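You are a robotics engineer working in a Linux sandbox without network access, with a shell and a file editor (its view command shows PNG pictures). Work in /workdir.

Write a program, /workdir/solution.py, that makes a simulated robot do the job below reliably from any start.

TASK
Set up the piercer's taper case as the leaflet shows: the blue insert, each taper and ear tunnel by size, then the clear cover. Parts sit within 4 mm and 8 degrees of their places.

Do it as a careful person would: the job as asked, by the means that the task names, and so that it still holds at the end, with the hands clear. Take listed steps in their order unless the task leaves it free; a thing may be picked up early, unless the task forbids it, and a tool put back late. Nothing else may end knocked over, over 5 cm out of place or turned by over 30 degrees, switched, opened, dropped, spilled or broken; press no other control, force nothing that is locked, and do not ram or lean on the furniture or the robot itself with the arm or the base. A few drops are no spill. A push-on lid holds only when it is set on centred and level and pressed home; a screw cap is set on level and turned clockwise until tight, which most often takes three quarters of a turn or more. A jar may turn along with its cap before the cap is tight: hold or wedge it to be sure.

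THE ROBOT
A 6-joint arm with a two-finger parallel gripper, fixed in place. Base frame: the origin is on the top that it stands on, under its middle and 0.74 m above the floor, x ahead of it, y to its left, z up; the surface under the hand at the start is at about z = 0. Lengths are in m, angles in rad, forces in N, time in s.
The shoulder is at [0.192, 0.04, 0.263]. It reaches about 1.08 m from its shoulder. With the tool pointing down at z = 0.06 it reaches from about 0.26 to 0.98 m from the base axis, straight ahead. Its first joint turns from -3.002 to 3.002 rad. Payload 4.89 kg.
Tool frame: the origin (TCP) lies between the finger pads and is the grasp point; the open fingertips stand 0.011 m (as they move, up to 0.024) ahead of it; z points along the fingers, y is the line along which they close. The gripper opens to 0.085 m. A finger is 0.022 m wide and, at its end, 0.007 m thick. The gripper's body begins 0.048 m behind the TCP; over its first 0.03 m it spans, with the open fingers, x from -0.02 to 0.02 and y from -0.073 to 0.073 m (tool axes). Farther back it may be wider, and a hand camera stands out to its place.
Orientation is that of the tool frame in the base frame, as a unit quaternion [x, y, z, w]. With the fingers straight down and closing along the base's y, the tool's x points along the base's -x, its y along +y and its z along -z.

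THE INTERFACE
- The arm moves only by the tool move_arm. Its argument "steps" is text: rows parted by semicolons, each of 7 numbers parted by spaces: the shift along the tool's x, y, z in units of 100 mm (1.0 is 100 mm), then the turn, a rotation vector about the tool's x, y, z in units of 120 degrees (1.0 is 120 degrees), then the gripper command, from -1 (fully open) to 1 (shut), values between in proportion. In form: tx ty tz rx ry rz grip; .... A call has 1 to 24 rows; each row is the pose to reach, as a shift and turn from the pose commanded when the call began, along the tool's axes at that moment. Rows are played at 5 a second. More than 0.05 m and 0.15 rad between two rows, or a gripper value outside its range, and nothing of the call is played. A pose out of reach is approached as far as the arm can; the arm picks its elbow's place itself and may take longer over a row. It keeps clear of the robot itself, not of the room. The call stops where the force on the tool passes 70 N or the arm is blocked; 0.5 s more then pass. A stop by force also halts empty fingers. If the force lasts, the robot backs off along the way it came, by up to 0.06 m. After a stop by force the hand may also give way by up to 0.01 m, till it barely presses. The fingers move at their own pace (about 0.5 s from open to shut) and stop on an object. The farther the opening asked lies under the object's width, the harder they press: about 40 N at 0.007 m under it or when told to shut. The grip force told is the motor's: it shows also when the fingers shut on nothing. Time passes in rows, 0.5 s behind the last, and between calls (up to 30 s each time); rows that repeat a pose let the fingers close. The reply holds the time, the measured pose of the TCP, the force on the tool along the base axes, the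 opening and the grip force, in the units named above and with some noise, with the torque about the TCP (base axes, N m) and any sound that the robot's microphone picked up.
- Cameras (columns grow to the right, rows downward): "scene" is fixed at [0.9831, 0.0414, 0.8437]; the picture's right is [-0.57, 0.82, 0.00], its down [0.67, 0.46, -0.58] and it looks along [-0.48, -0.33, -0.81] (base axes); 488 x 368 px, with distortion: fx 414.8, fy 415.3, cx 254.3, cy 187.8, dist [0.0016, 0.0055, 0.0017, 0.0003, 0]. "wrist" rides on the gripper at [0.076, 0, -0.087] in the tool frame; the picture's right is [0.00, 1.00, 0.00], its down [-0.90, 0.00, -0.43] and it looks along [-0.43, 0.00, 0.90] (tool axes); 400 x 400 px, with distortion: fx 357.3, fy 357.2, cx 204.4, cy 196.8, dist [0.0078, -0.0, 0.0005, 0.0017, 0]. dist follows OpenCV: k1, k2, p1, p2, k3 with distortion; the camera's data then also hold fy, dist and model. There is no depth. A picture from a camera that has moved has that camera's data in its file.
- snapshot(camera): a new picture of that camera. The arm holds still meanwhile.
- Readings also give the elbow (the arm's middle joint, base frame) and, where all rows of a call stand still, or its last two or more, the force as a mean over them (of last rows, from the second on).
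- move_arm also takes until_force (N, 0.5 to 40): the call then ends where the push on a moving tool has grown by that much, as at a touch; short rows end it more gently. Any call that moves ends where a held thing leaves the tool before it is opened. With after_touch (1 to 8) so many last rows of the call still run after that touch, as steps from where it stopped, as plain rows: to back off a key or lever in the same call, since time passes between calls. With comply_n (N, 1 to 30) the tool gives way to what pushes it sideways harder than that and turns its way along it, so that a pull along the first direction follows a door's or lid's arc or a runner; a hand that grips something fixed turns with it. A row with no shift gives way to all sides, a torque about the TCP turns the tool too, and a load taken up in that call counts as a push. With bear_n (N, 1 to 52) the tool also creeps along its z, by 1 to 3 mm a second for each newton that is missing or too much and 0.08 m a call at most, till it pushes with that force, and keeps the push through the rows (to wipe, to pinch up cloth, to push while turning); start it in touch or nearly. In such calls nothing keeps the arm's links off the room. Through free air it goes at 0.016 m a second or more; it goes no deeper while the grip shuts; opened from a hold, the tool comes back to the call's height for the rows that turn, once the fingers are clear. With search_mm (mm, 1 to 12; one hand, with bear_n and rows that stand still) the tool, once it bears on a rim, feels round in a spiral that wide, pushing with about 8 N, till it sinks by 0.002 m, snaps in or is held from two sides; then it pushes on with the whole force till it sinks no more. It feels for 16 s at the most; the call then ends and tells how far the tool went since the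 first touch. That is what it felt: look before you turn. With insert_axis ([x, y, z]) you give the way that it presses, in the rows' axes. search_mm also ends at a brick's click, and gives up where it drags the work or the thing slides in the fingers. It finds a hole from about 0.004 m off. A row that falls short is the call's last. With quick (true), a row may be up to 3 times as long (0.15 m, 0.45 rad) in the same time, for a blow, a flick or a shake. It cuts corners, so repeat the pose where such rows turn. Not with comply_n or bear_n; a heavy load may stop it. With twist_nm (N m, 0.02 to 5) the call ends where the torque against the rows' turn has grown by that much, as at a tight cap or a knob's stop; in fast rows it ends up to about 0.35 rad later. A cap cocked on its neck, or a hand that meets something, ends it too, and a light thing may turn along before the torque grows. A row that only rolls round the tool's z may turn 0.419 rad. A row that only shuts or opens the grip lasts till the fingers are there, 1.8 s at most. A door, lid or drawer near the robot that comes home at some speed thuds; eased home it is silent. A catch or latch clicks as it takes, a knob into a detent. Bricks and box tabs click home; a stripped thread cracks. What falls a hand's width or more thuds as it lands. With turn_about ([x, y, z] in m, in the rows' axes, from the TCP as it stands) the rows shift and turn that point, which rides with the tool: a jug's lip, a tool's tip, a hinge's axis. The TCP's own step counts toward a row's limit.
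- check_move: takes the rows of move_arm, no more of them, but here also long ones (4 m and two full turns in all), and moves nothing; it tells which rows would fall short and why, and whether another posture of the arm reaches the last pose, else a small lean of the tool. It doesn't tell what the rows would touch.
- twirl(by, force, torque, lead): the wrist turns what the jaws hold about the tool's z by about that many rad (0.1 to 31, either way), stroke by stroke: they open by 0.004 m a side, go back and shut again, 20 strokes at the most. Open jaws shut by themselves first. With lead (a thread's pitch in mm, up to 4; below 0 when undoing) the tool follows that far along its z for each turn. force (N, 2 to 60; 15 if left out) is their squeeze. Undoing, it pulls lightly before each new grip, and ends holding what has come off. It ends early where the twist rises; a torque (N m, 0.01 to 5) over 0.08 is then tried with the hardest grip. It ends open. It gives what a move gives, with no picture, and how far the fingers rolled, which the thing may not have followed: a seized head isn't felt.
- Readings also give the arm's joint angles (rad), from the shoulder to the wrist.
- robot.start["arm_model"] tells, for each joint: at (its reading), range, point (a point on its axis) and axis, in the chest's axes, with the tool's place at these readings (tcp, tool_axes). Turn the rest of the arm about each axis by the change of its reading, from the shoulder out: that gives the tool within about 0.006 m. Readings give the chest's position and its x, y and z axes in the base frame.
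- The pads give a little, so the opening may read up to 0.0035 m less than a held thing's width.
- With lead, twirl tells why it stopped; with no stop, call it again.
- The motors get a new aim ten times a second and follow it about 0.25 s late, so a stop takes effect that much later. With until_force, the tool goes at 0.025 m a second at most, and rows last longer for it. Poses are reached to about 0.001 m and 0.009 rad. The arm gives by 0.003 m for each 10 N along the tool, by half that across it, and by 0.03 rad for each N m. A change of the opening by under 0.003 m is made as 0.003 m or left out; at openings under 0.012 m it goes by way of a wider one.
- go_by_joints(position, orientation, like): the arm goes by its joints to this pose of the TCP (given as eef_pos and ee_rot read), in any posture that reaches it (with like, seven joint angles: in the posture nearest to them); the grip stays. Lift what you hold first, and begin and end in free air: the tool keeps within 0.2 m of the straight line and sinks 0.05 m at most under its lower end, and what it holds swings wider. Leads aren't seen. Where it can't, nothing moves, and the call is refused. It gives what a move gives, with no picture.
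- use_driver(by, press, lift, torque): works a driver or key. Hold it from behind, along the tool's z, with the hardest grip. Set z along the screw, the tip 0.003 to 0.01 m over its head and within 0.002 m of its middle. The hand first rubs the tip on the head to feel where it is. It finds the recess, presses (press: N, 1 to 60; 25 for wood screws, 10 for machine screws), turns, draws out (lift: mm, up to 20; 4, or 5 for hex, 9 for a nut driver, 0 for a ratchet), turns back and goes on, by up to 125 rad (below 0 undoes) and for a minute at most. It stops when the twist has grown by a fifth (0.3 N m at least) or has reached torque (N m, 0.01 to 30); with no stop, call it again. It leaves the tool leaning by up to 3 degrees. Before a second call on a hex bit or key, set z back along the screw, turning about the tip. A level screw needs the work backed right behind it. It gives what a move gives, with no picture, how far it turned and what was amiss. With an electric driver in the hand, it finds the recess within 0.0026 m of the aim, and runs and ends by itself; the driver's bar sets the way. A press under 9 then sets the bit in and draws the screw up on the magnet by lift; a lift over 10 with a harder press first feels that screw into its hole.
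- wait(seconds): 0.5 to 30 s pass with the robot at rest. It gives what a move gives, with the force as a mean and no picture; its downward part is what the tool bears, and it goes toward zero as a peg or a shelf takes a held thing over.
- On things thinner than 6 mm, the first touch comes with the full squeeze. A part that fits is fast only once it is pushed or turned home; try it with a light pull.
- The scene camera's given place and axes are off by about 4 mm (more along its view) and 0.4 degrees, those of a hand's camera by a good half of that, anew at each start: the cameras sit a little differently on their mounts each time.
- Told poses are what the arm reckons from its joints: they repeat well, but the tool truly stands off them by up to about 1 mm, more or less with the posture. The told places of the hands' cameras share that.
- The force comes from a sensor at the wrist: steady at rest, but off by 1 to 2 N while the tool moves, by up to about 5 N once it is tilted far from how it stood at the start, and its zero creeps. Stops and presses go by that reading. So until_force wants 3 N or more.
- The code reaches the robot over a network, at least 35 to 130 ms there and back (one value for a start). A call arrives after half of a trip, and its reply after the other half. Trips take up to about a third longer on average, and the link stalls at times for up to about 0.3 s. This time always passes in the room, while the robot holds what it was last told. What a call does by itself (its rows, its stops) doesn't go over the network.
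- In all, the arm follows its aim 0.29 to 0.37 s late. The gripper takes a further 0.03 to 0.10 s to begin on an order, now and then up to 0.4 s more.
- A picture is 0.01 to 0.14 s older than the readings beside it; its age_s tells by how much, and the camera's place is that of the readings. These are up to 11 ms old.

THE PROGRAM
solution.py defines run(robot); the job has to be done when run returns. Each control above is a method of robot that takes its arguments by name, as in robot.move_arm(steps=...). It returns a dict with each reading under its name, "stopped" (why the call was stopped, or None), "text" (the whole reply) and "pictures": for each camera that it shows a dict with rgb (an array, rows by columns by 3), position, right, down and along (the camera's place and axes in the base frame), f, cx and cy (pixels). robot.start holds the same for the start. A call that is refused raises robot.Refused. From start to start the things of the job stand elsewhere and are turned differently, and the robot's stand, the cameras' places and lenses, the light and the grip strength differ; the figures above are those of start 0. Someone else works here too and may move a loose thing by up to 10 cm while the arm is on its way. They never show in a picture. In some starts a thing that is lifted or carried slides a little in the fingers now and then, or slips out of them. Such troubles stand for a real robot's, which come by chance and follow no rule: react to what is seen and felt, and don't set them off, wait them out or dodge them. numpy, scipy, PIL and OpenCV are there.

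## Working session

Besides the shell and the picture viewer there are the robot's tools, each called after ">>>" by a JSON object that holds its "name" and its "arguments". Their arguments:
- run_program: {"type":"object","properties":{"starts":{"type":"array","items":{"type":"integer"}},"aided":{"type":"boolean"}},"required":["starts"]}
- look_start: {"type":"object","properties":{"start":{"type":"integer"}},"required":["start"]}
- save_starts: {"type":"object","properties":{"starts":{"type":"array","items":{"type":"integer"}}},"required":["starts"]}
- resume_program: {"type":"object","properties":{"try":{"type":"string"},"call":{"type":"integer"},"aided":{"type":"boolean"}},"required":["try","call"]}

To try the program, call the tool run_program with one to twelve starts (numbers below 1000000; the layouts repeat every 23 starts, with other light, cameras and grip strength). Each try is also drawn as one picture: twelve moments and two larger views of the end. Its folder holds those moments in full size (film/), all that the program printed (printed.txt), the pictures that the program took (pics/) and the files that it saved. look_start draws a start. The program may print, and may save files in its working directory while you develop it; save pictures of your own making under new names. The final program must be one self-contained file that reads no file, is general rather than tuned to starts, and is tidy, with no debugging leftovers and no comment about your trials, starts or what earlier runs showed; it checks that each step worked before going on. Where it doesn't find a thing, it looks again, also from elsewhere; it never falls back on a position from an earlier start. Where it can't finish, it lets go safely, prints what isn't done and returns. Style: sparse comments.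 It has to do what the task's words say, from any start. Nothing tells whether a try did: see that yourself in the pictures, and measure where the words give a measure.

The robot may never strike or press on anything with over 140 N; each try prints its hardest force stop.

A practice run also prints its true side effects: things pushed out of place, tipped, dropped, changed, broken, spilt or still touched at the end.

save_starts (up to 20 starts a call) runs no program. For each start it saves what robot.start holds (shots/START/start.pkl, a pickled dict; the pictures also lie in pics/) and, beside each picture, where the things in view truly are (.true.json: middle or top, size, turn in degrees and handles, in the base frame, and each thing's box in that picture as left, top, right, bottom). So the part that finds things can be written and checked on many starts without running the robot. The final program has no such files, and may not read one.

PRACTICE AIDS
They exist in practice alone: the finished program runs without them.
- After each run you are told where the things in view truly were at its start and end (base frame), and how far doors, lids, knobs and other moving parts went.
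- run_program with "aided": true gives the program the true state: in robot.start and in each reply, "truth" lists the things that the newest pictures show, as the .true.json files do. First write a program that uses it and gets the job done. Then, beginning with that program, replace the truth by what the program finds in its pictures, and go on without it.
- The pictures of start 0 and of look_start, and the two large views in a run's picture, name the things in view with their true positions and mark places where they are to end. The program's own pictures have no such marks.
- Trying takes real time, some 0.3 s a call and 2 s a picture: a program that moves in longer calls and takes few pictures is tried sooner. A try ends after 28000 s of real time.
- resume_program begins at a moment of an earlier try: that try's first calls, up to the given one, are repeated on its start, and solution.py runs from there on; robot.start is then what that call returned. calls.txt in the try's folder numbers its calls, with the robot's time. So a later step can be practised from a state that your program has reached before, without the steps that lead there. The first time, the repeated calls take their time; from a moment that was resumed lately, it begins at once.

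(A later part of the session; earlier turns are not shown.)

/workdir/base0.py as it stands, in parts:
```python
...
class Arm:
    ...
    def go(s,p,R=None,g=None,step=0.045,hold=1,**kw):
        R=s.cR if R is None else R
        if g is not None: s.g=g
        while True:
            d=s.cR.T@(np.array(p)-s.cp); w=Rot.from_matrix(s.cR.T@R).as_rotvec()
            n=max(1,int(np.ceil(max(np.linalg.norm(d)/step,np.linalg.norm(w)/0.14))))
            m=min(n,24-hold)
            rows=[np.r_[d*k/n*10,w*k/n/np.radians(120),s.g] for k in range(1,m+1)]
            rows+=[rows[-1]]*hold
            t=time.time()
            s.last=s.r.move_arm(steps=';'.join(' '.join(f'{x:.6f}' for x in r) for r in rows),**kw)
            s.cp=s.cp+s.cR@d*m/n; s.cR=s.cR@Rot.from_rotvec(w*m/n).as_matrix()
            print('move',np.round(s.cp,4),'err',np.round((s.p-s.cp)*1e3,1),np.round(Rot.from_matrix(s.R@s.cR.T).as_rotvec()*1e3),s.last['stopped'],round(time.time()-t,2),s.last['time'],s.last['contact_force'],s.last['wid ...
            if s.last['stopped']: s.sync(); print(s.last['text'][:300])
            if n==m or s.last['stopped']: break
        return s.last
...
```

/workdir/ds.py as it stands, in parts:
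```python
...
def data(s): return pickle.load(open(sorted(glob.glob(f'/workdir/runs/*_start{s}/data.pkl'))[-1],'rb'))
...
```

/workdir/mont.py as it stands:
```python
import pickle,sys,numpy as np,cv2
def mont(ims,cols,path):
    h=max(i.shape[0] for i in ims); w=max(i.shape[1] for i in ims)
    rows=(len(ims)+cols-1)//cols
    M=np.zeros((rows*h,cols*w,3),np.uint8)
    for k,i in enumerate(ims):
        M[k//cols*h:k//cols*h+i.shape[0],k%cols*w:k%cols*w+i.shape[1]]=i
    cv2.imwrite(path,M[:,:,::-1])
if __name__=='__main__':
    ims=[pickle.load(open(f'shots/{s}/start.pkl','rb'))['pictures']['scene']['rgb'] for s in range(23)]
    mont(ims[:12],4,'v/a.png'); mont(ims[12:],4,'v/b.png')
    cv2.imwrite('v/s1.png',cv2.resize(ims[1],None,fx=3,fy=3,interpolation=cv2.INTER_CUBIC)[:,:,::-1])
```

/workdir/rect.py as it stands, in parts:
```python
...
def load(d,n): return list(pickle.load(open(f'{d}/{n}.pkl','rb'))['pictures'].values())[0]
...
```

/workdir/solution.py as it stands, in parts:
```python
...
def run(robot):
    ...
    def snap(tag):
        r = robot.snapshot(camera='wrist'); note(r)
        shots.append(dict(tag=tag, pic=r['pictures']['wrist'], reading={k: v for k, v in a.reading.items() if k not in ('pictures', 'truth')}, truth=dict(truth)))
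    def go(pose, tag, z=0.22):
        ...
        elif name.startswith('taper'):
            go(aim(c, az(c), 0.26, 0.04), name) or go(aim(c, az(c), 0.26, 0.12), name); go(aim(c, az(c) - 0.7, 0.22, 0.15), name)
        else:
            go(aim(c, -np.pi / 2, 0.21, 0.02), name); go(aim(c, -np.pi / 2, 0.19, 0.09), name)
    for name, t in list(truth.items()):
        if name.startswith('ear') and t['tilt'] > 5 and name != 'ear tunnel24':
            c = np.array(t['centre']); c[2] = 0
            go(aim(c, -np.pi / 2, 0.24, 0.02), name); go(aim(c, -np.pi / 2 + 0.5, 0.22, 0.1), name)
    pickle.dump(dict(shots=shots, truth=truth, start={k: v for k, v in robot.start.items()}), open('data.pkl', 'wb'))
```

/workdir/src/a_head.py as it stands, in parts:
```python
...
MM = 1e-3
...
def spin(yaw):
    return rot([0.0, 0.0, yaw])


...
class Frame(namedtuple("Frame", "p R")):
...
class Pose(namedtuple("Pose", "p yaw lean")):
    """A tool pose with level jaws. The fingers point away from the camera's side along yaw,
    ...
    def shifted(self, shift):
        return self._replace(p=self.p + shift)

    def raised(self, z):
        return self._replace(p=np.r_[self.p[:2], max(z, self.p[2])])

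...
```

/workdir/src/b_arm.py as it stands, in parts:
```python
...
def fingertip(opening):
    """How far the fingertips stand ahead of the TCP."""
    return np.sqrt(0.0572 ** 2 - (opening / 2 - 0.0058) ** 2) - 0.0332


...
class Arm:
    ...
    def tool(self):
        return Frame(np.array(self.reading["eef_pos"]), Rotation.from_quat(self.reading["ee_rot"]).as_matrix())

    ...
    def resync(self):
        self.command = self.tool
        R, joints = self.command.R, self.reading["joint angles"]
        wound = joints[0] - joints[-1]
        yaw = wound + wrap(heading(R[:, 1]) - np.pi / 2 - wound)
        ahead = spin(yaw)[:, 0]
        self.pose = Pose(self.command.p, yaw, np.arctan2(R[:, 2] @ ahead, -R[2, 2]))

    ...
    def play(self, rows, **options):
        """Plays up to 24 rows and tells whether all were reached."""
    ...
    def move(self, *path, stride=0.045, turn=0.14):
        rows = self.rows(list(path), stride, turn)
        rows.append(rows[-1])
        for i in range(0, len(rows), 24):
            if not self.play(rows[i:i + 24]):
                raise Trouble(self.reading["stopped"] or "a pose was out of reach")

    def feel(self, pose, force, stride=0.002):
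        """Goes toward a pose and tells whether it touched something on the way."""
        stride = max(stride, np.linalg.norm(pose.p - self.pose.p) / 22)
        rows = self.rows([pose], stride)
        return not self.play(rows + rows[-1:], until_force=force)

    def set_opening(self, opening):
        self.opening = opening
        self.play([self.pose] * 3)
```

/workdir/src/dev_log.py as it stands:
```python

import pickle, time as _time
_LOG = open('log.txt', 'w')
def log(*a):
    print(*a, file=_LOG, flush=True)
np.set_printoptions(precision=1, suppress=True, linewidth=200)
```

View /workdir/v/a.png

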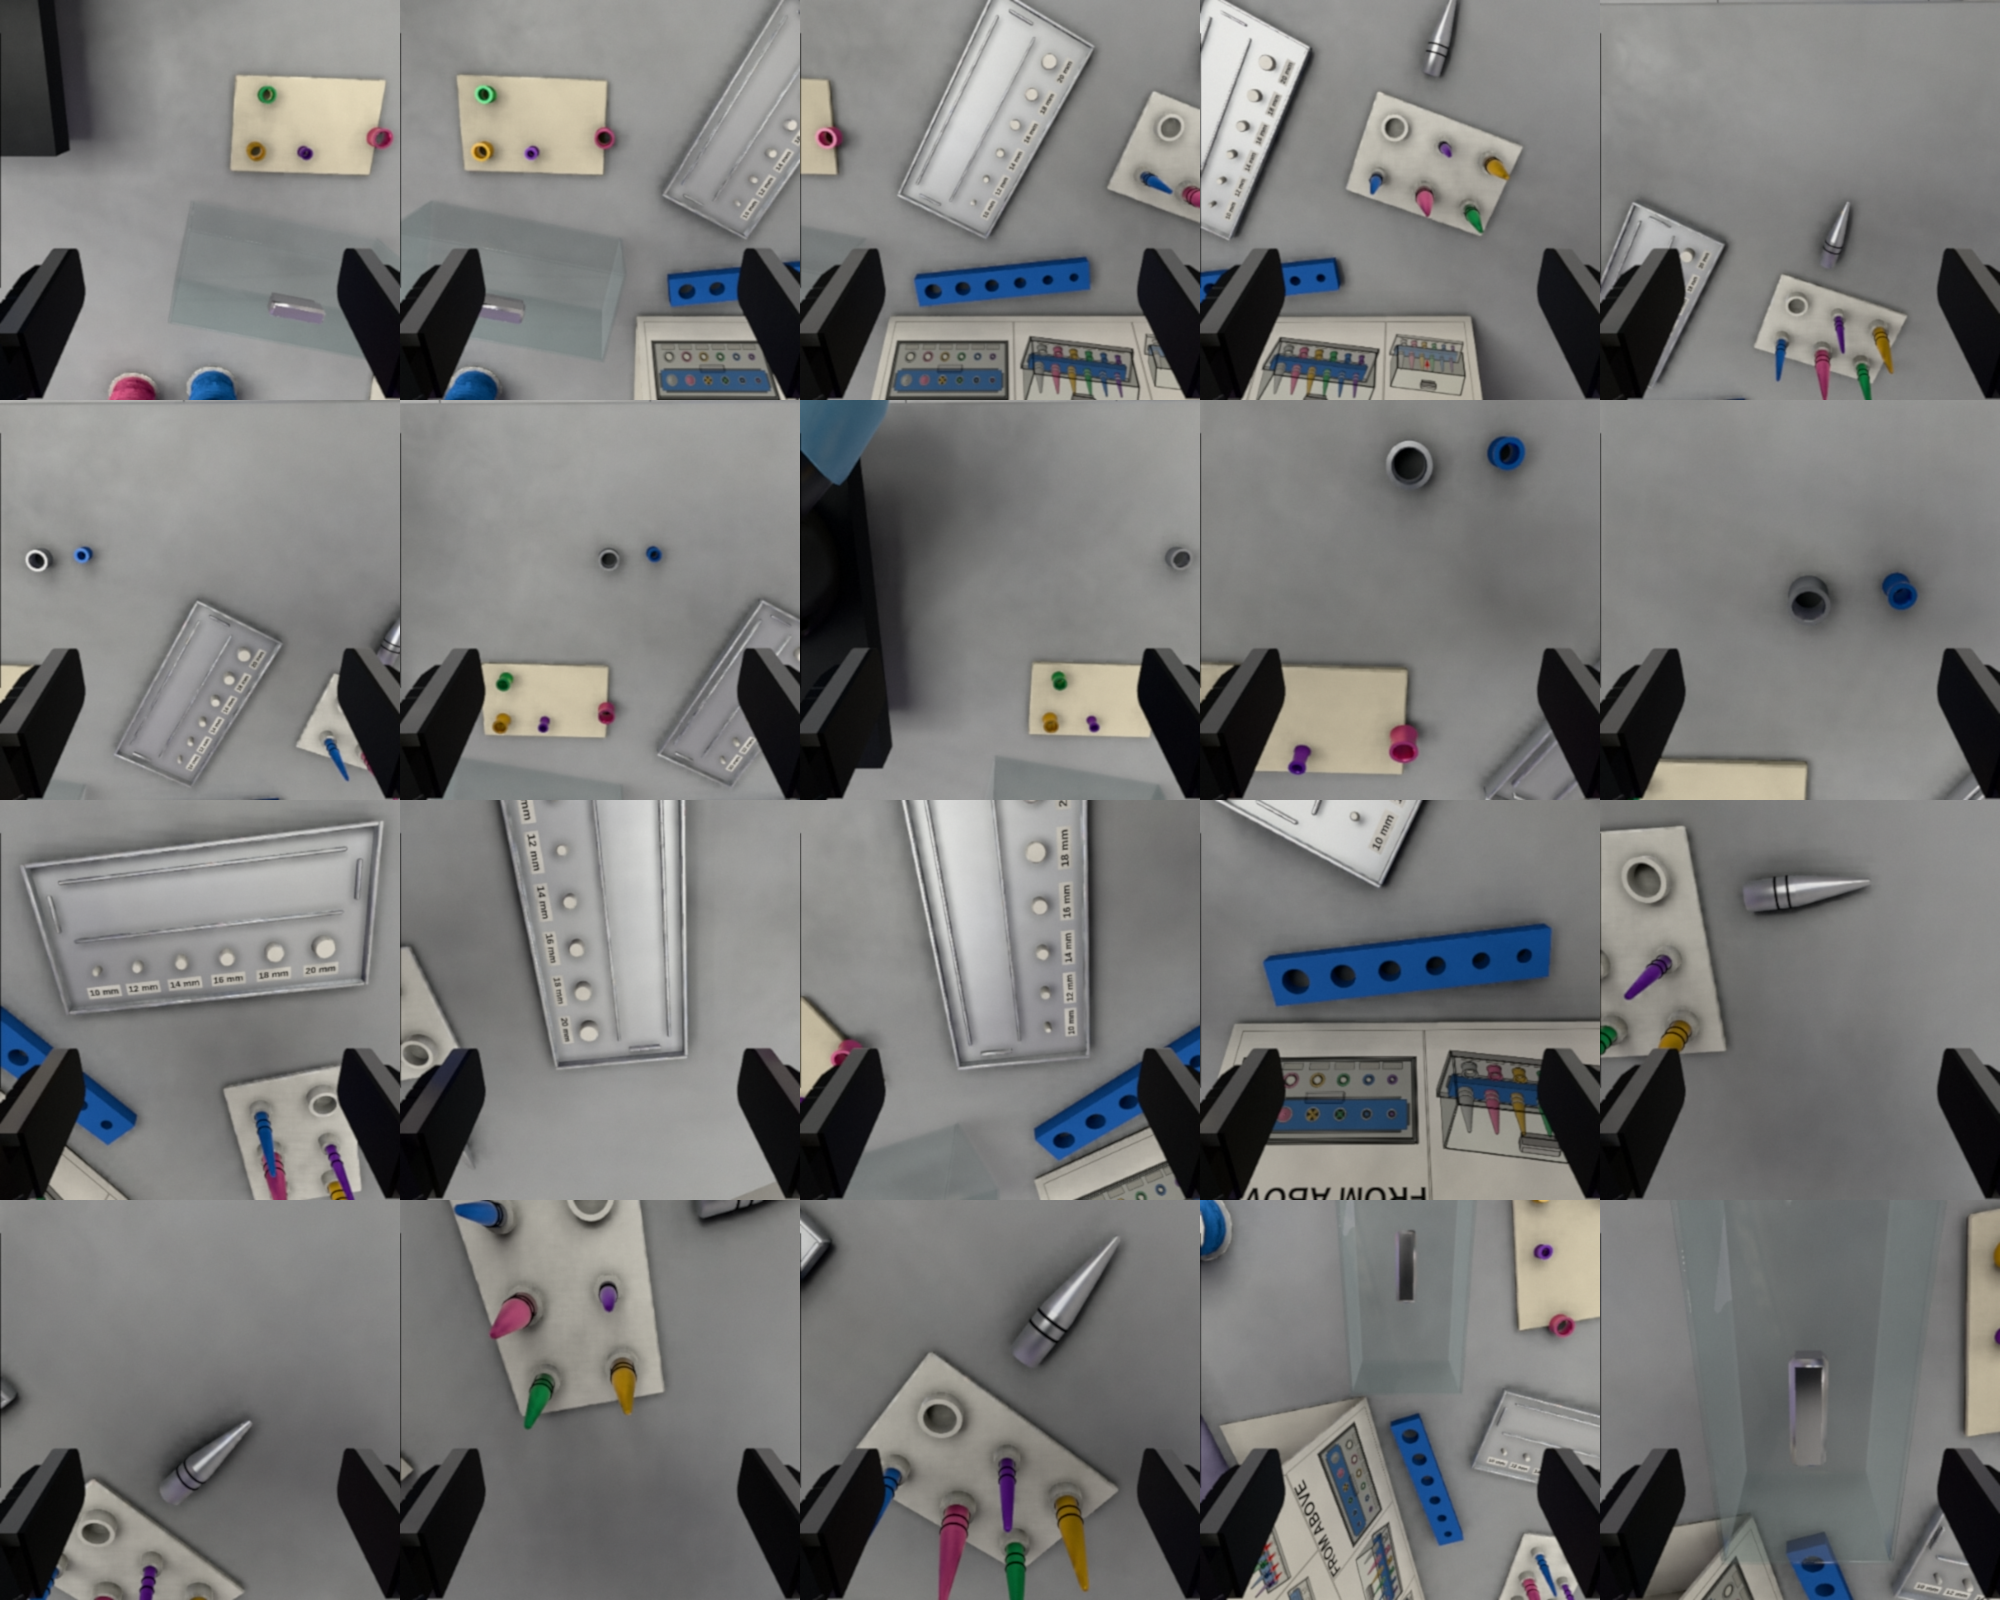

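```bash
cd /workdir; cat > src/x_phys.py <<'E'

def run(robot):
    a = Arm(robot); shots = []
    def st(tag):
        r = a.reading
        log(tag, 'err', (a.tool.p - a.pose.p) * 1e3, 'z', round(a.tool.p[2]*1e3,1), 'w', r['width'], r['grasp_force'], r['contact_force'], r['wrist_torque'], (r['stopped'] or '')[:60], [k for k in r if 'sound' in k or 'heard' in k])
    def snap(tag):
        r = robot.snapshot(camera='wrist')
        shots.append(dict(tag=tag, pic=r['pictures']['wrist'], reading={k: v for k, v in a.reading.items() if k not in ('pictures', 'truth')}, truth=r.get('truth')))
        pickle.dump(dict(shots=shots, truth={}), open('data.pkl', 'wb'))
    def P(x, y, z, yaw, lean=0.): return Pose(np.array([x, y, z]), yaw, lean)
    def pick(pose, w, tag, sq=0.007, z=0.17, extra=0.012):
        a.opening = w + extra
        a.move(a.pose.raised(z), pose.raised(z), pose.shifted([0, 0, 0.03])); st(tag + ' over')
        t = a.feel(pose.shifted(a.pose.p - a.tool.p), 5); st(f'{tag} down {t}'); snap(tag + ' open')
        a.set_opening(w - sq); st(tag + ' shut'); snap(tag + ' shut')
        a.move(a.pose.raised(z), stride=0.02); st(tag + ' lifted'); snap(tag + ' lifted')
    def put(pose, w, hover, tag, z=0.17):
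        a.move(pose.raised(z), pose.shifted([0, 0, hover + 0.004])); st(tag + ' over')
        a.move(pose.shifted([0, 0, hover]).shifted(a.pose.p - a.tool.p), stride=0.002); st(tag + ' hover'); snap(tag + ' hover')
        t = a.feel(a.pose.shifted([0, 0, -hover - 0.003]), 4, 0.0015); st(f'{tag} down {t} want {pose.p*1e3} at {a.tool.p*1e3}')
        if a.tool.p[2] > pose.p[2] + 0.003:
            a.play([a.pose] * 3, bear_n=8, search_mm=2); log(a.reading['text']); a.resync(); st(tag + f' searched {a.tool.p*1e3}')
        snap(tag + ' in')
        a.set_opening(w + 0.005); st(tag + ' open')
        a.move(a.pose.raised(z), stride=0.03)
    a.move(a.pose.raised(0.3), P(0.45, -0.3, 0.3, 0), P(0.72, -0.1, 0.2, 0), P(0.72, -0.1, 0.12, 0))
    for k in range(8):
        a.move(a.pose.shifted([0, 0, -0.003])); st('dz3')
    for k in range(4):
        a.move(a.pose.shifted([0, 0, -0.0015])); st('dz1.5')
    for k in range(4):
        a.feel(a.pose.shifted([0, 0, -0.006]), 5, 0.0015); st('feel6')
    for k in range(5):
        a.move(a.pose.shifted([0, 0, 0.003]), a.pose.shifted([0.0003, 0, 0])); st('bob+x.3')
    case = Frame(np.array([0.5671, -0.2051, 0]), spin(np.radians(174.33))); cy = np.radians(174.33 - 180)
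    X = np.array([-88, -56, -22, 13, 49, 86]) * MM
    pick(P(0.5533, -0.3311, 0.0065 + fingertip(0.038), np.radians(-6.53)), 0.038, 'insert', 0.003)
    put(Pose(case([0, 0.022, 0.0105 + fingertip(0.038)]), cy, 0.), 0.038, 0.012, 'insert')
    for i, x, y, z, yaw in ((0, 0.8255, -0.278, 0.006, 0.785), (1, 0.7695, -0.336, 0.006, -0.785), (5, 0.6063, -0.085, 0, 0)):
        w = 0.0118 + 0.002 * i
        pick(P(x, y, z + 0.018 + 0.024, yaw), w, f'taper{i}', z=0.17)
        put(Pose(case([X[i], 0.022, 0.004 + 0.018 + 0.024]), cy, 0.), w, 0.017, f'taper{i}')
    for i, x, y, z, yaw in ((0, 0.316, -0.253, 0.006, -1.57), (4, 0.3975, -0.136, 0, -0.5), (5, 0.4305, -0.056, 0, -0.5)):
        w = 0.0136 + 0.002 * i
        pick(P(x, y, z + 0.002 + 0.024, yaw), w, f'tunnel{i}', z=0.14)
        put(Pose(case([X[i], -0.024, 0.004 + 0.002 + 0.024]), cy - np.pi / 2, 0.), w, 0.012, f'tunnel{i}', z=0.14)
    a.opening = 0.085
    a.move(a.pose.raised(0.25), P(0.269, -0.28, 0.25, -np.pi / 2), P(0.269, -0.27, 0.16, -np.pi / 2, 0.5)); snap('coverside')
    a.move(P(0.269, -0.33, 0.2, -np.pi / 2), P(0.269, -0.367, 0.2, 0)); snap('covertop')
    pick(P(0.269, -0.367, 0.1035 + 0.024, np.radians(-1)), 0.012, 'cover', z=0.26, extra=0.03)
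    log(robot.wait(seconds=1)['contact_force'])
    a.move(Pose(case([0, 0, 0.26]), cy, 0.)); snap('cover high')
    put(Pose(case([0, 0, 0.004 + 0.1035 + 0.024]), cy, 0.), 0.03, 0.013, 'cover', z=0.26); snap('end')
E
cat src/a_head.py src/dev_log.py src/b_arm.py src/x_phys.py > solution.py
```

```text
(no output)
```

>>> {"name": "run_program", "arguments": {"starts": [0], "aided": true}}

```text
start 0: the program ran to its end; ended at 282 s after 148 calls; force stops 0; side effects: none; picture: runs/007_start0/film.png
truly, at the start (base frame, m): taper case middle [0.568, -0.205, 0.007], turned 174.0 degrees; taper insert middle [0.553, -0.331, 0.008], turned 173.0 degrees; taper middle [0.826, -0.278, 0.041], turned 180.0 degrees; ear tunnel middle [0.316, -0.253, 0.014], turned 177.0 degrees; taper middle [0.77, -0.336, 0.042], turned 180.0 degrees; ear tunnel middle [0.391, -0.222, 0.014], turned 112.0 degrees; taper middle [0.882, -0.336, 0.044], turned 180.0 degrees; ear tunnel middle [0.256, -0.073, 0.008], turned -42.0 degrees; taper middle [0.882, -0.278, 0.045], turned 180.0 degrees; ear tunnel middle [0.253, -0.284, 0.011], turned -114.0 degrees; taper middle [0.826, -0.336, 0.047], turned 180.0 degrees; ear tunnel middle [0.398, -0.136, 0.008], turned -43.0 degrees; taper middle [0.607, -0.085, 0.042], turned 74.0 degrees; ear tunnel middle [0.431, -0.056, 0.008], turned -114.0 degrees; case cover middle [0.269, -0.367, 0.058], turned 179.0 degrees; twine reel middle [0.19, -0.56, 0.03], turned 130.0 degrees
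truly, at the end (base frame, m): taper case middle [0.568, -0.202, 0.007], turned 175.0 degrees; taper insert middle [0.566, -0.224, 0.012], turned 174.0 degrees; taper middle [0.654, -0.233, 0.039], turned 130.0 degrees; ear tunnel middle [0.659, -0.187, 0.012], turned 172.0 degrees; taper middle [0.622, -0.229, 0.04], turned -153.0 degrees; ear tunnel middle [0.391, -0.222, 0.014], turned 112.0 degrees; taper middle [0.882, -0.336, 0.044], turned 180.0 degrees; ear tunnel middle [0.256, -0.073, 0.008], turned -42.0 degrees; taper middle [0.882, -0.278, 0.045], turned 180.0 degrees; ear tunnel middle [0.253, -0.284, 0.011], turned -114.0 degrees; taper middle [0.826, -0.336, 0.047], turned 180.0 degrees; ear tunnel middle [0.523, -0.174, 0.012], turned -109.0 degrees; taper middle [0.481, -0.216, 0.046], turned 69.0 degrees; ear tunnel middle [0.485, -0.17, 0.012], turned -178.0 degrees; case cover middle [0.567, -0.201, 0.066], turned 175.0 degrees; drip board middle [0.317, -0.226, 0.003], turned 177.0 degrees
```

```bash
cd /workdir; cat runs/007_start0/log.txt | cut -c1-220 | grep -v "^chest\|^joint\|^elbow\|^ee_rot\|^wrist_t\|^grasp_f\|^time"
```

```text
dz3 err [ 0.4 -0.4 -0.9] z 116.1 w 0.0852 0.1 [0.3, -0.5, 0.3] [0.07, 0.04, 0.01]  []
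dz3 err [ 0.4 -0.4 -0.5] z 113.5 w 0.0852 0.1 [-0.1, 0.1, 0.4] [-0.01, -0.02, 0.01]  []
dz3 err [ 0.4 -0.5 -0.7] z 110.3 w 0.0852 0.0 [0.6, -0.3, 0.5] [0.04, 0.07, 0.01]  []
dz3 err [ 0.3 -0.4 -0.5] z 107.5 w 0.0852 0.2 [0.1, -0.1, 0.1] [0.0, 0.01, 0.02]  []
dz3 err [ 0.2 -0.6 -0.8] z 104.2 w 0.0852 0.0 [0.4, -0.4, -0.4] [0.05, 0.04, 0.03]  []
dz3 err [ 0.3 -0.6 -0.8] z 101.2 w 0.0852 0.1 [0.2, -0.4, 0.4] [0.05, 0.02, 0.01]  []
dz3 err [ 0.3 -0.4 -0.5] z 98.5 w 0.0852 0.1 [0.6, -0.2, 0.4] [0.02, 0.09, 0.01]  []
dz3 err [ 0.3 -0.3 -0.7] z 95.3 w 0.0852 0.1 [0.5, -0.2, 0.5] [0.01, 0.09, 0.02]  []
dz1.5 err [ 0.1 -0.6 -0.1] z 94.4 w 0.0852 0.2 [0.3, -0.1, 0.5] [-0.01, 0.04, 0.01]  []
dz1.5 err [ 0.2 -0.7 -0.5] z 92.5 w 0.0852 0.0 [0.2, -0.4, 0.6] [0.07, 0.03, 0.02]  []
dz1.5 err [ 0.3 -0.7 -0.2] z 91.3 w 0.0852 0.1 [0.3, -0.6, 0.6] [0.09, 0.05, 0.01]  []
dz1.5 err [ 0.5 -0.7 -1.1] z 88.9 w 0.0852 0.1 [0.4, -0.4, 0.1] [0.06, 0.06, 0.01]  []
feel6 err [ 0.5 -0.5 -0.5] z 83.5 w 0.0852 0.0 [0.2, 0.0, 0.7] [-0.01, 0.03, 0.0]  []
feel6 err [ 0.4 -0.5 -0.6] z 77.4 w 0.0852 0.0 [0.3, -0.5, 0.3] [0.08, 0.03, 0.0]  []
feel6 err [ 0.5 -0.6 -0.7] z 71.3 w 0.0852 0.1 [0.0, -0.1, 0.2] [0.0, 0.01, 0.01]  []
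feel6 err [ 0.2 -0.1 -0.5] z 65.5 w 0.0852 0.0 [0.3, -0.1, 0.4] [-0.01, 0.04, 0.01]  []
bob+x.3 err [-0.1 -0.2 -0.7] z 65.3 w 0.0852 0.2 [0.1, -0.3, 0.6] [0.03, 0.0, 0.01]  []
bob+x.3 err [-0.4 -0.2 -0.1] z 65.9 w 0.0852 0.2 [0.4, -0.6, 0.0] [0.08, 0.05, -0.01]  []
bob+x.3 err [ 0.7 -0.5 -0.4] z 65.6 w 0.0852 0.2 [0.1, -0.6, 0.0] [0.06, 0.0, 0.0]  []
bob+x.3 err [ 0.3 -0.4 -0.4] z 65.6 w 0.0852 0.2 [0.1, 0.1, 0.5] [-0.02, 0.0, 0.0]  []
bob+x.3 err [ 0.  -0.3 -0.6] z 65.4 w 0.0852 0.0 [0.3, 0.1, 0.1] [-0.02, 0.03, 0.01]  []
insert over err [ 0.3  0.2 -0.5] z 58.5 w 0.0501 0.1 [0.1, -0.4, 0.2] [0.06, 0.0, 0.01]  []
insert down False err [0.1 0.  0.2] z 29.6 w 0.0501 0.0 [0.6, 0.0, 0.2] [0.0, 0.07, 0.0]  []
insert shut err [0.  0.  0.2] z 29.6 w 0.038 19.9 [0.1, 0.2, 0.5] [-0.03, 0.01, 0.0]  []
insert lifted err [ 0.1 -0.2 -0.1] z 169.9 w 0.038 20.0 [0.6, 0.1, -1.7] [-0.02, 0.08, -0.01]  []
insert over err [ 0.3  0.2 -0.4] z 48.6 w 0.038 19.8 [0.1, -0.3, -1.3] [0.04, 0.02, 0.0]  []
insert hover err [ 0.  -0.1 -0.3] z 45.0 w 0.038 19.3 [0.5, 0.2, -1.2] [-0.05, 0.07, 0.01]  []
insert down True want [ 564.9 -227.    33. ] at [ 564.5 -227.4   37.1] err [-0.2 -0.2  0. ] z 37.1 w 0.038 19.4 [0.7, -0.2, 0.8] [0.04, 0.1, 0.03] stopped in row 8: the force on the tool changed by as much a []
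eef_pos: [0.5649, -0.2276, 0.0313]
contact_force: [1.6, -2.6, 7.6]
mean force: [-0.28, -0.04, 6.35]
width: 0.038
the tool went since the first touch: [0.0003, -0.0004, -0.0059]
insert searched [ 564.9 -227.6   31.3] err [0. 0. 0.] z 31.3 w 0.038 19.8 [1.6, -2.6, 7.6] [0.05, 0.21, 0.3]  []
insert open err [-0.7  0.7 -0.9] z 30.4 w 0.0428 1.4 [1.9, -2.3, 4.7] [-0.02, 0.13, -0.01]  []
taper0 over err [-1.3  2.1 -3.6] z 74.4 w 0.0237 0.0 [0.5, -0.1, 0.7] [0.0, 0.05, -0.01]  []
taper0 down False err [-1.4  1.6 -4. ] z 47.6 w 0.0237 0.1 [0.4, -0.2, 0.6] [0.03, 0.04, 0.01]  []
taper0 shut err [-1.4  1.6 -3.9] z 47.7 w 0.0116 28.6 [0.4, -0.1, 0.3] [0.02, 0.05, 0.0]  []
taper0 lifted err [-1.5  1.7 -3.2] z 166.8 w 0.0116 28.1 [0.2, -0.4, -0.2] [0.05, 0.02, -0.02]  []
taper0 over err [-1.4  1.7 -3.5] z 63.5 w 0.0116 28.3 [0.4, -0.4, 0.1] [0.06, 0.03, 0.0]  []
taper0 hover err [-1.9  1.8 -2.9] z 63.6 w 0.0116 28.3 [0.2, -0.1, 0.1] [0.0, 0.03, 0.0]  []
taper0 down True want [ 652.5 -235.7   46. ] at [ 652.  -235.5   60.8] err [-1.9  1.9  0. ] z 60.8 w 0.0116 27.7 [0.2, -0.2, 0.8] [0.0, -0.01, 0.0] stopped in row 5: the force on the tool changed by as much a []
eef_pos: [0.6514, -0.2374, 0.0457]
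contact_force: [0.0, -0.5, 1.3]
mean force: [-0.69, 0.3, 6.03]
width: 0.0116
the tool went since the first touch: [-0.0008, -0.0016, -0.0152]
stopped in row 3: it sank and bears again, or is held from two sides; the commanded pose is now the measured one
taper0 searched [ 651.4 -237.4   45.7] err [0. 0. 0.] z 45.7 w 0.0116 28.3 [0.0, -0.5, 1.3] [0.06, 0.04, 0.02] stopped in row 3: it sank and bears again, or is held from t []
taper0 open err [0.  0.1 0. ] z 45.7 w 0.0164 0.0 [0.3, -0.1, 0.9] [0.02, 0.04, 0.02]  []
taper1 over err [ 0.  -0.4  0.2] z 78.2 w 0.0256 0.1 [0.2, 0.0, 0.7] [0.0, 0.02, 0.0]  []
taper1 down False err [ 0.3 -0.2 -0.2] z 47.6 w 0.0256 0.1 [0.4, -0.2, 0.4] [0.03, 0.02, 0.01]  []
taper1 shut err [ 0.3 -0.2 -0.2] z 47.6 w 0.0137 29.2 [0.6, -0.4, 0.8] [0.07, 0.06, 0.0]  []
taper1 lifted err [0. 0. 0.] z 170.0 w 0.0137 28.2 [0.7, -0.4, -0.1] [0.06, 0.08, -0.03]  []
taper1 over err [-0.1  0.1 -0.5] z 66.5 w 0.0137 28.1 [0.5, -0.1, 0.1] [0.01, 0.06, 0.01]  []
taper1 hover err [-0.   0.2  0. ] z 63.5 w 0.0137 28.7 [0.2, -0.2, -0.1] [0.03, 0.02, -0.01]  []
taper1 down True want [ 620.7 -232.5   46. ] at [ 620.6 -232.5   59.5] err [-0.1  0.2  0. ] z 59.5 w 0.0137 28.9 [-0.3, -0.6, 0.7] [0.0, 0.0, 0.01] stopped in row 5: the force on the tool changed by as much a []
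eef_pos: [0.6201, -0.2329, 0.0456]
contact_force: [0.2, -0.2, 1.4]
mean force: [-1.16, -0.03, 4.23]
width: 0.0137
the tool went since the first touch: [-0.0001, 0.0, -0.0137]
stopped in row 3: it sank and bears again, or is held from two sides; the commanded pose is now the measured one
taper1 searched [ 620.1 -232.9   45.6] err [0. 0. 0.] z 45.6 w 0.0137 28.7 [0.2, -0.2, 1.4] [0.02, 0.04, 0.0] stopped in row 3: it sank and bears again, or is held from t []
taper1 open err [0. 0. 0.] z 45.6 w 0.0185 0.1 [0.3, -0.3, 0.5] [0.04, 0.04, 0.0]  []
taper5 over err [ 0.2  0.  -0.1] z 71.9 w 0.0335 0.1 [0.4, -0.4, 0.6] [0.05, 0.04, 0.0]  []
taper5 down False err [ 0.3 -0.3 -0.2] z 41.9 w 0.0335 0.0 [0.8, -0.4, 0.3] [0.06, 0.09, 0.02]  []
taper5 shut err [ 0.2 -0.3 -0.2] z 41.9 w 0.0216 30.4 [0.5, -0.3, 0.3] [0.04, 0.07, 0.01]  []
taper5 lifted err [-0.6  0.   0. ] z 170.0 w 0.0216 31.1 [0.2, 0.3, -0.8] [-0.04, 0.03, -0.03]  []
taper5 over err [0.2 0.1 0.3] z 67.3 w 0.0216 31.5 [0.6, 0.0, -0.5] [0.0, 0.08, 0.01]  []
taper5 hover err [ 0.6 -0.1 -0.3] z 62.4 w 0.0216 31.4 [0.1, -0.3, 0.0] [0.03, 0.03, 0.0]  []
taper5 down True want [ 479.3 -218.5   46. ] at [ 479.3 -218.    60.5] err [0.1 0.6 0. ] z 60.5 w 0.0216 30.8 [-0.1, 0.5, 0.1] [0.08, 0.03, 0.0] stopped in row 4: the force on the tool changed by as much a []
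eef_pos: [0.4784, -0.2184, 0.046]
contact_force: [0.5, -0.1, 0.8]
mean force: [-0.16, 1.61, 4.65]
width: 0.0216
the tool went since the first touch: [-0.0009, -0.0003, -0.0144]
stopped in row 3: it sank and bears again, or is held from two sides; the commanded pose is now the measured one
taper5 searched [ 478.4 -218.4   46. ] err [0. 0. 0.] z 46.0 w 0.0216 31.8 [0.5, -0.1, 0.8] [0.01, 0.01, 0.01] stopped in row 3: it sank and bears again, or is held from t []
taper5 open err [0. 0. 0.] z 46.0 w 0.0264 0.1 [0.2, -0.3, 0.2] [0.04, 0.01, 0.0]  []
tunnel0 over err [ 0.4  0.  -0.5] z 61.5 w 0.0264 0.2 [0.5, -0.3, 0.4] [0.03, 0.05, 0.01]  []
tunnel0 down False err [-0.1 -0.1 -0.3] z 32.2 w 0.0264 0.1 [0.3, -0.3, 0.5] [0.04, 0.04, 0.0]  []
tunnel0 shut err [-0.1 -0.1 -0.2] z 32.3 w 0.0137 28.4 [0.4, -0.6, 0.8] [0.08, 0.05, 0.01]  []
tunnel0 lifted err [ 0.1  0.1 -0.6] z 139.4 w 0.0137 27.9 [0.3, -0.1, -0.1] [0.02, 0.05, -0.02]  []
tunnel0 over err [-0.1  0.5 -0.2] z 45.8 w 0.0137 28.7 [0.0, -0.2, 0.7] [0.03, 0.01, -0.01]  []
tunnel0 hover err [ 0.  -0.1 -0.5] z 41.7 w 0.0137 28.2 [0.3, 0.0, 0.7] [0.01, 0.03, 0.0]  []
tunnel0 down True want [ 657.  -189.9   30. ] at [ 657.3 -191.1   30.1] err [ 0.1 -0.7  0. ] z 30.1 w 0.0137 28.4 [0.1, -0.4, 1.0] [0.03, 0.01, 0.0] stopped in row 11: the force on the tool changed by as much  []
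tunnel0 open err [ 0.1 -0.6 -0.1] z 30.0 w 0.0185 0.0 [0.4, -0.3, 0.3] [0.03, 0.04, -0.01]  []
tunnel4 over err [-0.5 -0.5  0. ] z 56.0 w 0.0335 0.1 [0.4, -0.4, 0.7] [0.06, 0.06, -0.01]  []
tunnel4 down False err [ 0. -1.  0.] z 26.0 w 0.0335 0.2 [0.3, -0.5, 0.4] [0.06, 0.03, 0.0]  []
tunnel4 shut err [-0.1 -1.   0. ] z 26.0 w 0.0216 31.7 [0.5, -0.2, 0.1] [0.02, 0.07, -0.01]  []
tunnel4 lifted err [-0.4 -0.4  0.1] z 140.1 w 0.0216 31.2 [-0.3, -0.7, -0.2] [0.1, -0.06, -0.02]  []
tunnel4 over err [-0.3 -0.3 -0.6] z 45.4 w 0.0216 31.6 [0.2, -0.1, 0.1] [0.02, 0.02, -0.02]  []
tunnel4 hover err [ 0.2 -0.   0.1] z 42.7 w 0.0216 31.2 [0.4, -0.6, 0.2] [0.08, 0.04, 0.0]  []
tunnel4 down True want [ 520.7 -176.4   30. ] at [ 520.9 -176.6   29.8] err [-0.1 -0.5  0. ] z 29.8 w 0.0216 31.5 [0.5, -0.6, 0.9] [0.06, 0.06, -0.01] stopped in row 11: the force on the tool changed by as much  []
tunnel4 open err [-0.2 -0.4 -0.1] z 29.7 w 0.0264 0.0 [0.3, 0.0, 0.8] [-0.01, 0.04, -0.01]  []
tunnel5 over err [0.  0.1 0.4] z 56.4 w 0.0356 0.1 [0.4, -0.6, 0.4] [0.09, 0.04, -0.01]  []
tunnel5 down False err [ 0.1 -0.1  0.4] z 26.0 w 0.0356 0.0 [0.3, -0.2, 0.3] [0.03, 0.04, -0.02]  []
tunnel5 shut err [ 0.  -0.1  0.4] z 26.0 w 0.0237 31.3 [0.6, -0.4, 0.7] [0.08, 0.09, -0.02]  []
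tunnel5 lifted err [ 0.1 -0.3  0.5] z 140.5 w 0.0237 31.9 [0.6, -0.5, 0.1] [0.05, 0.08, -0.04]  []
tunnel5 over err [-0.1 -0.3  0.1] z 46.1 w 0.0237 30.9 [0.1, -0.4, 0.2] [0.04, 0.0, -0.01]  []
tunnel5 hover err [-0.1 -0.5  0.2] z 42.1 w 0.0237 31.0 [0.5, 0.1, 0.8] [-0.01, 0.06, 0.0]  []
tunnel5 down True want [ 483.9 -172.7   30. ] at [ 483.9 -172.3   37.1] err [-0.1  0.1  0. ] z 37.1 w 0.0237 30.7 [0.5, 0.2, 0.3] [-0.03, 0.08, -0.01] stopped in row 6: the force on the tool changed by as much a []
eef_pos: [0.4845, -0.1726, 0.0275]
contact_force: [-0.2, 5.1, 6.8]
mean force: [-0.94, 0.27, 7.94]
width: 0.0231
the tool went since the first touch: [0.0006, 0.0001, -0.0022]
tunnel5 searched [ 484.5 -172.6   27.5] err [0. 0. 0.] z 27.5 w 0.0231 31.2 [-0.2, 5.1, 6.8] [0.1, 0.07, 0.0]  []
tunnel5 open err [-0.3 -0.3 -0.3] z 27.2 w 0.0279 0.0 [1.0, 2.8, 6.2] [0.04, 0.01, -0.04]  []
cover over err [ 1.9 -3.6 -2.2] z 155.3 w 0.0416 0.1 [0.7, 0.2, 0.3] [-0.02, 0.11, 0.01]  []
cover down False err [ 1.9 -3.6 -2.2] z 127.5 w 0.0416 0.1 [0.4, -0.2, 0.5] [0.04, 0.06, 0.01]  []
cover shut err [ 1.9 -3.6 -2. ] z 127.7 w 0.016 39.9 [1.2, 1.2, 3.1] [0.14, 0.47, -0.12]  []
cover lifted err [ 2.1 -4.2 -1.6] z 258.4 w 0.016 39.9 [0.1, 0.0, -3.3] [-0.01, 0.0, -0.01]  []
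[0.4, 0.5, -3.4]
cover over err [-0.6  0.6 -0. ] z 148.5 w 0.016 39.6 [0.1, 0.4, -3.0] [-0.07, 0.02, 0.02]  []
cover hover err [-0.6  0.2  0.1] z 144.6 w 0.016 39.7 [0.1, -0.2, -2.8] [0.01, 0.01, -0.01]  []
cover down True want [ 567.1 -205.1  131.5] at [ 567.1 -205.3  139.8] err [-0.6  0.4  0. ] z 139.8 w 0.016 40.4 [-0.1, 0.1, -1.3] [-0.03, 0.18, -0.03] stopped in row 7: the force on the tool changed by as much a []
eef_pos: [0.5664, -0.2034, 0.1361]
contact_force: [-4.0, -4.5, 5.6]
mean force: [-0.18, -1.53, 5.02]
width: 0.016
the tool went since the first touch: [-0.001, 0.0022, -0.0036]
cover searched [ 566.4 -203.4  136.1] err [0. 0. 0.] z 136.1 w 0.016 39.8 [-4.0, -4.5, 5.6] [-0.06, -0.36, 0.1]  []
cover open err [ 0.3  1.9 -2.9] z 133.2 w 0.0356 0.0 [0.2, -0.3, 0.4] [0.04, 0.01, 0.0]  []
```

```bash
cd /workdir; cat > show.py <<'E'
import pickle,sys,cv2,glob
from mont import mont
d=pickle.load(open(sys.argv[1]+'/data.pkl','rb')); f=float(sys.argv[2]); cols=int(sys.argv[3]); ims=[]
for t in sys.argv[4:]:
    s=d['shots'][int(t)] if t.lstrip('-').isdigit() else [s for s in d['shots'] if s['tag']==t][0]
    im=cv2.resize(s['pic']['rgb'],None,fx=f,fy=f,interpolation=cv2.INTER_CUBIC); cv2.putText(im,t,(5,15),0,0.5,(255,255,0)); ims.append(im)
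mont(ims,cols,'v/a.png')
E
python3 show.py runs/007_start0 1.2 4 'insert hover' 'insert in' 'taper0 hover' 'taper1 hover' 'taper5 hover' 'tunnel0 hover' 'tunnel5 hover' 'tunnel5 in' coverside 'cover shut' 'cover hover' end
```

```text
(no output)
```

View /workdir/v/a.png

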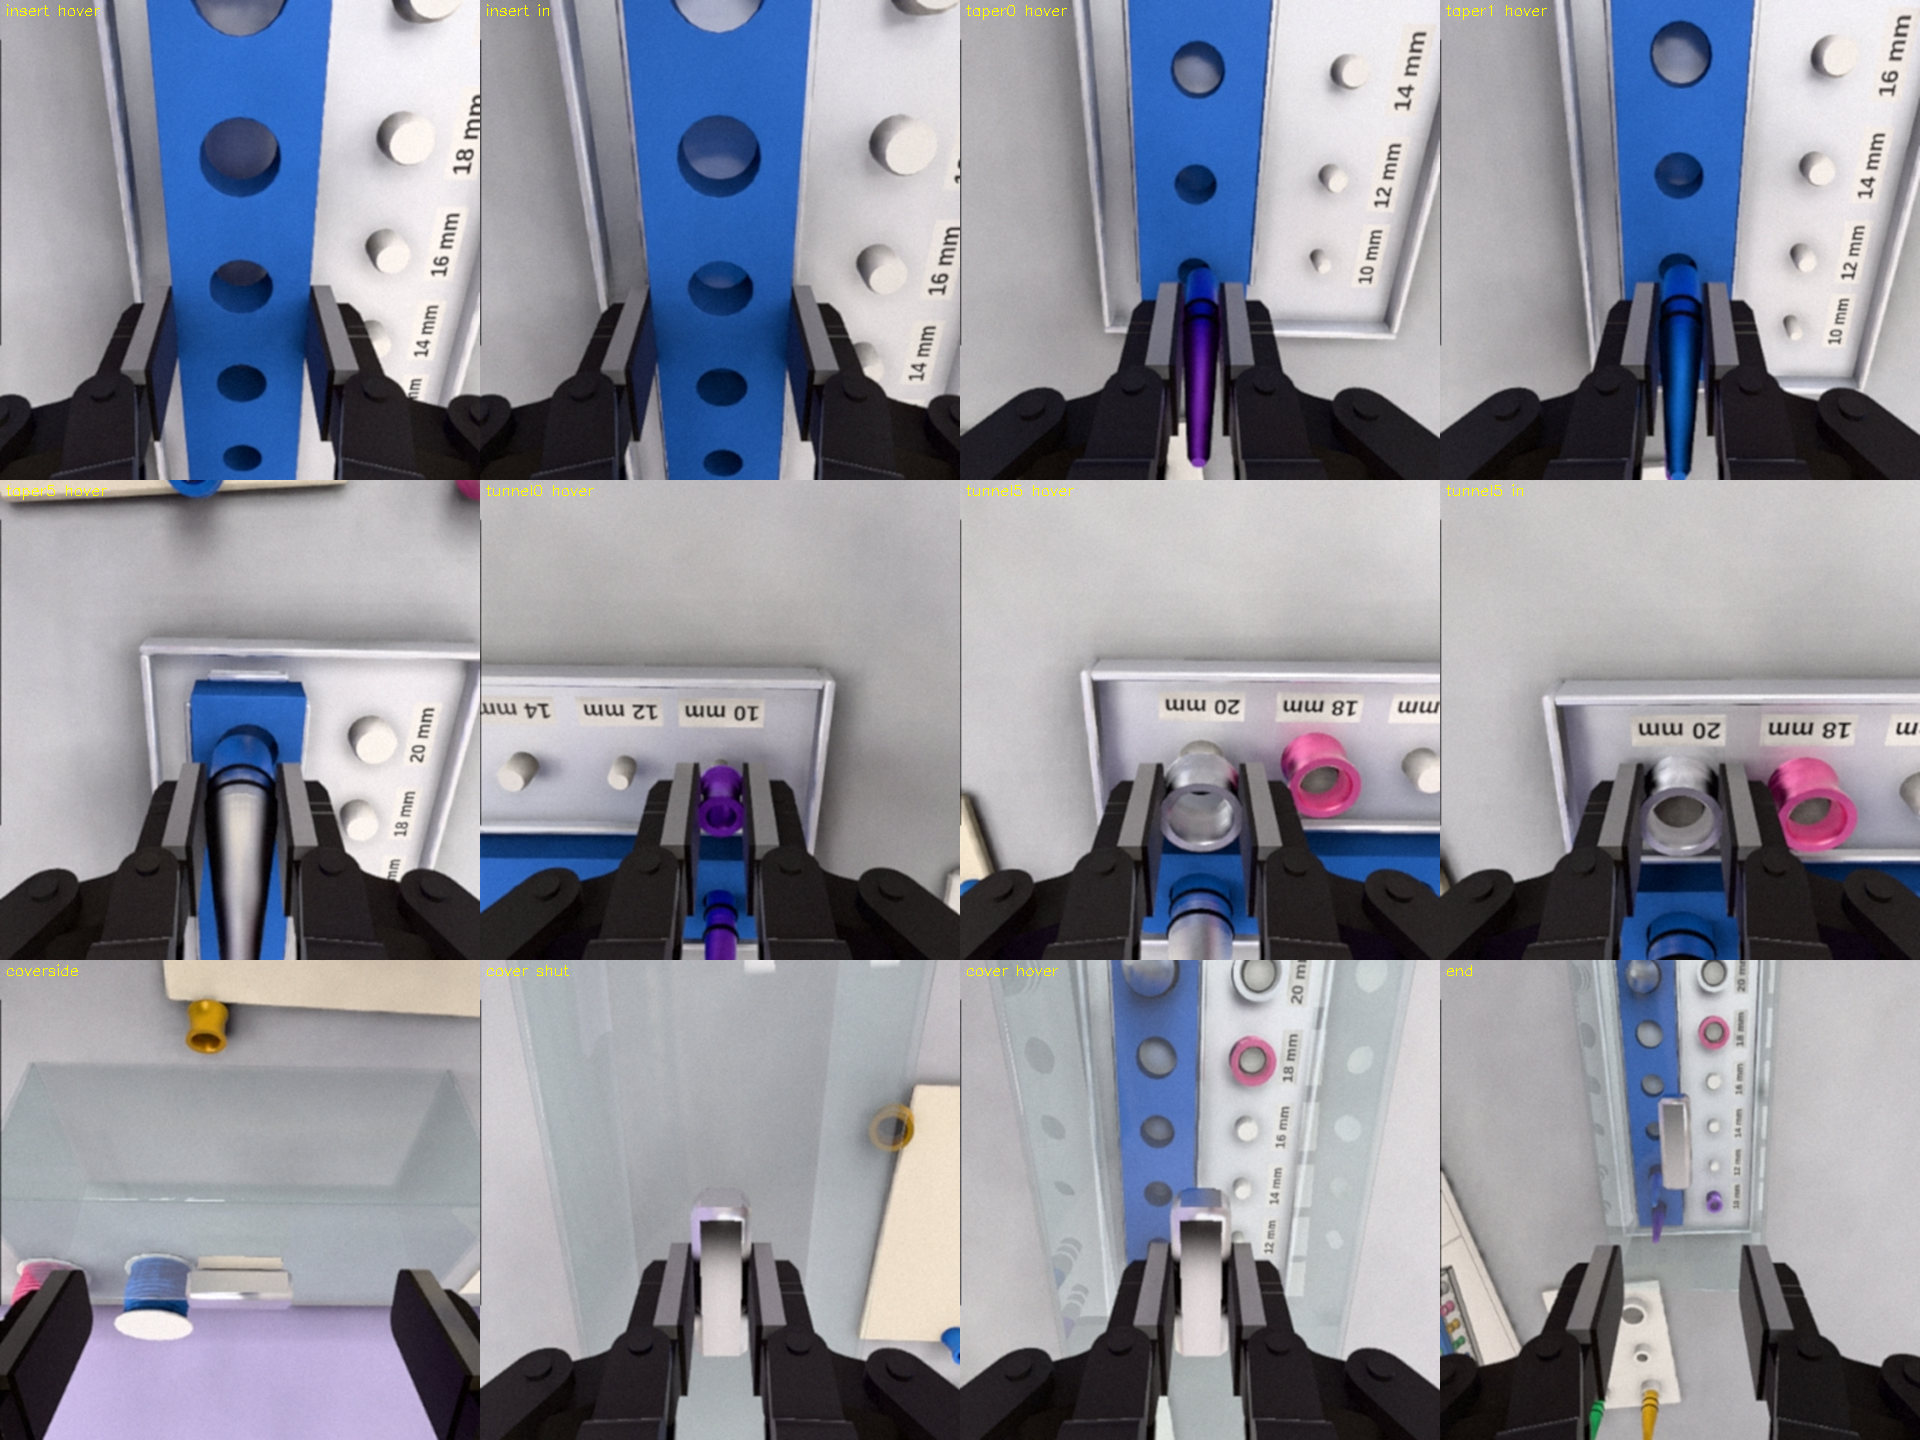

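```bash
cd /workdir; python3 - <<'E'
import cv2,glob
from mont import mont
ims=[cv2.imread(f)[:,:,::-1] for f in ['runs/005_start0/pics/000_wrist.png','runs/007_start0/pics/000_wrist.png',sorted(glob.glob('runs/007_start0/pics/*wrist.png'))[1],sorted(glob.glob('runs/006_start24/pics/*wrist.png'))[3],sorted(glob.glob('runs/006_start27/pics/*wrist.png'))[4]]]
mont(ims,5,'v/a.png')
E
cat runs/007_start0/pics/000_wrist.json; ls runs/007_start0/pics | head -8
```

```text
{"position": [0.2777, -0.5063, 0.3446], "right": [-0.0006, 1.0, 0.0015], "down": [0.903, -0.0001, 0.4298], "along": [0.4298, 0.0015, -0.903], "f": 357.3, "cx": 204.4, "cy": 196.8, "fy": 357.2, "dist": [0.0078, -0.0, 0.0005, 0.0017, 0], "model": "radial", "age_s": 0.085}000_scene.json
000_scene.png
000_wrist.json
000_wrist.png
032_wrist.json
032_wrist.png
034_wrist.json
034_wrist.png
```

View /workdir/v/a.png

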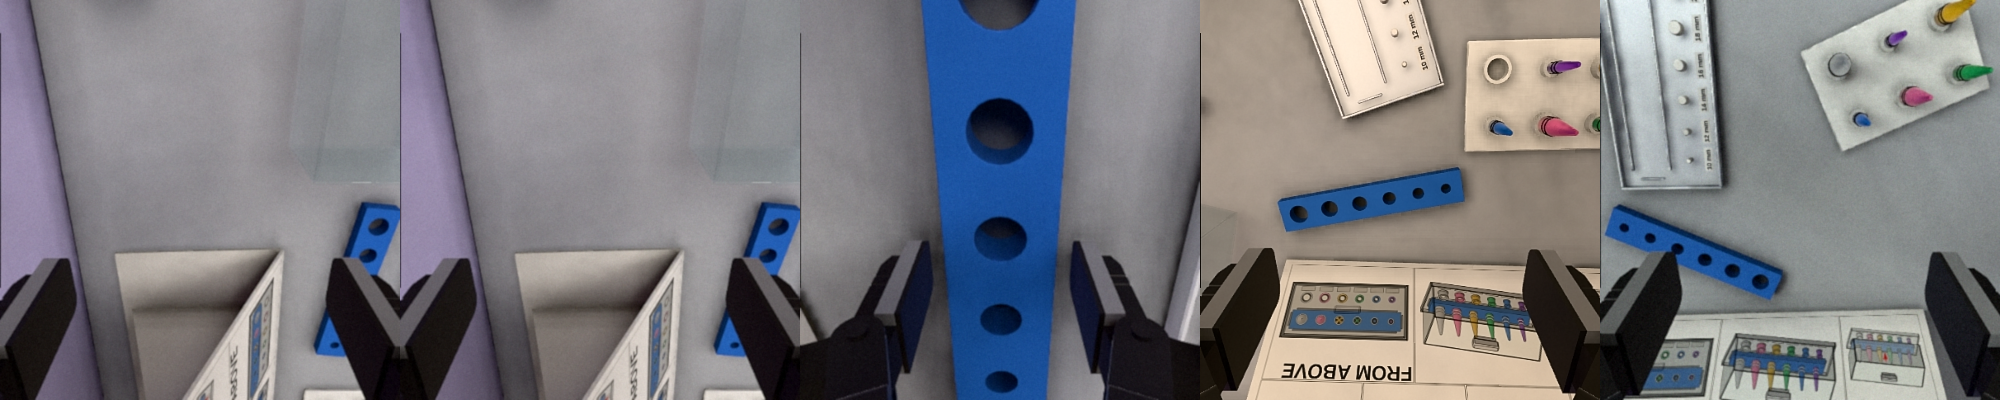

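```bash
cd /workdir; python3 - <<'E'
import pickle,numpy as np,cv2
from mont import mont
d=pickle.load(open('runs/007_start0/data.pkl','rb'))
print([(s['tag'],int(np.median(s['pic']['rgb'][:230,:60]))) for s in d['shots']])
mont([cv2.resize(s['pic']['rgb'],None,fx=.6,fy=.6,interpolation=cv2.INTER_AREA) for s in d['shots'][:24]],8,'v/a.png')
E
```

```text
[('insert open', 137), ('insert shut', 175), ('insert lifted', 165), ('insert hover', 175), ('insert in', 157), ('taper0 open', 149), ('taper0 shut', 134), ('taper0 lifted', 149), ('taper0 hover', 176), ('taper0 in', 170), ('taper1 open', 163), ('taper1 shut', 169), ('taper1 lifted', 177), ('taper1 hover', 176), ('taper1 in', 176), ('taper5 open', 163), ('taper5 shut', 147), ('taper5 lifted', 168), ('taper5 hover', 193), ('taper5 in', 188), ('tunnel0 open', 201), ('tunnel0 shut', 213), ('tunnel0 lifted', 152), ('tunnel0 hover', 184), ('tunnel0 in', 190), ('tunnel4 open', 182), ('tunnel4 shut', 178), ('tunnel4 lifted', 213), ('tunnel4 hover', 195), ('tunnel4 in', 179), ('tunnel5 open', 183), ('tunnel5 shut', 182), ('tunnel5 lifted', 177), ('tunnel5 hover', 201), ('tunnel5 in', 196), ('coverside', 172), ('covertop', 174), ('cover open', 183), ('cover shut', 198), ('cover lifted', 195), ('cover high', 187), ('cover hover', 183), ('cover in', 183), ('end', 173)]
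```

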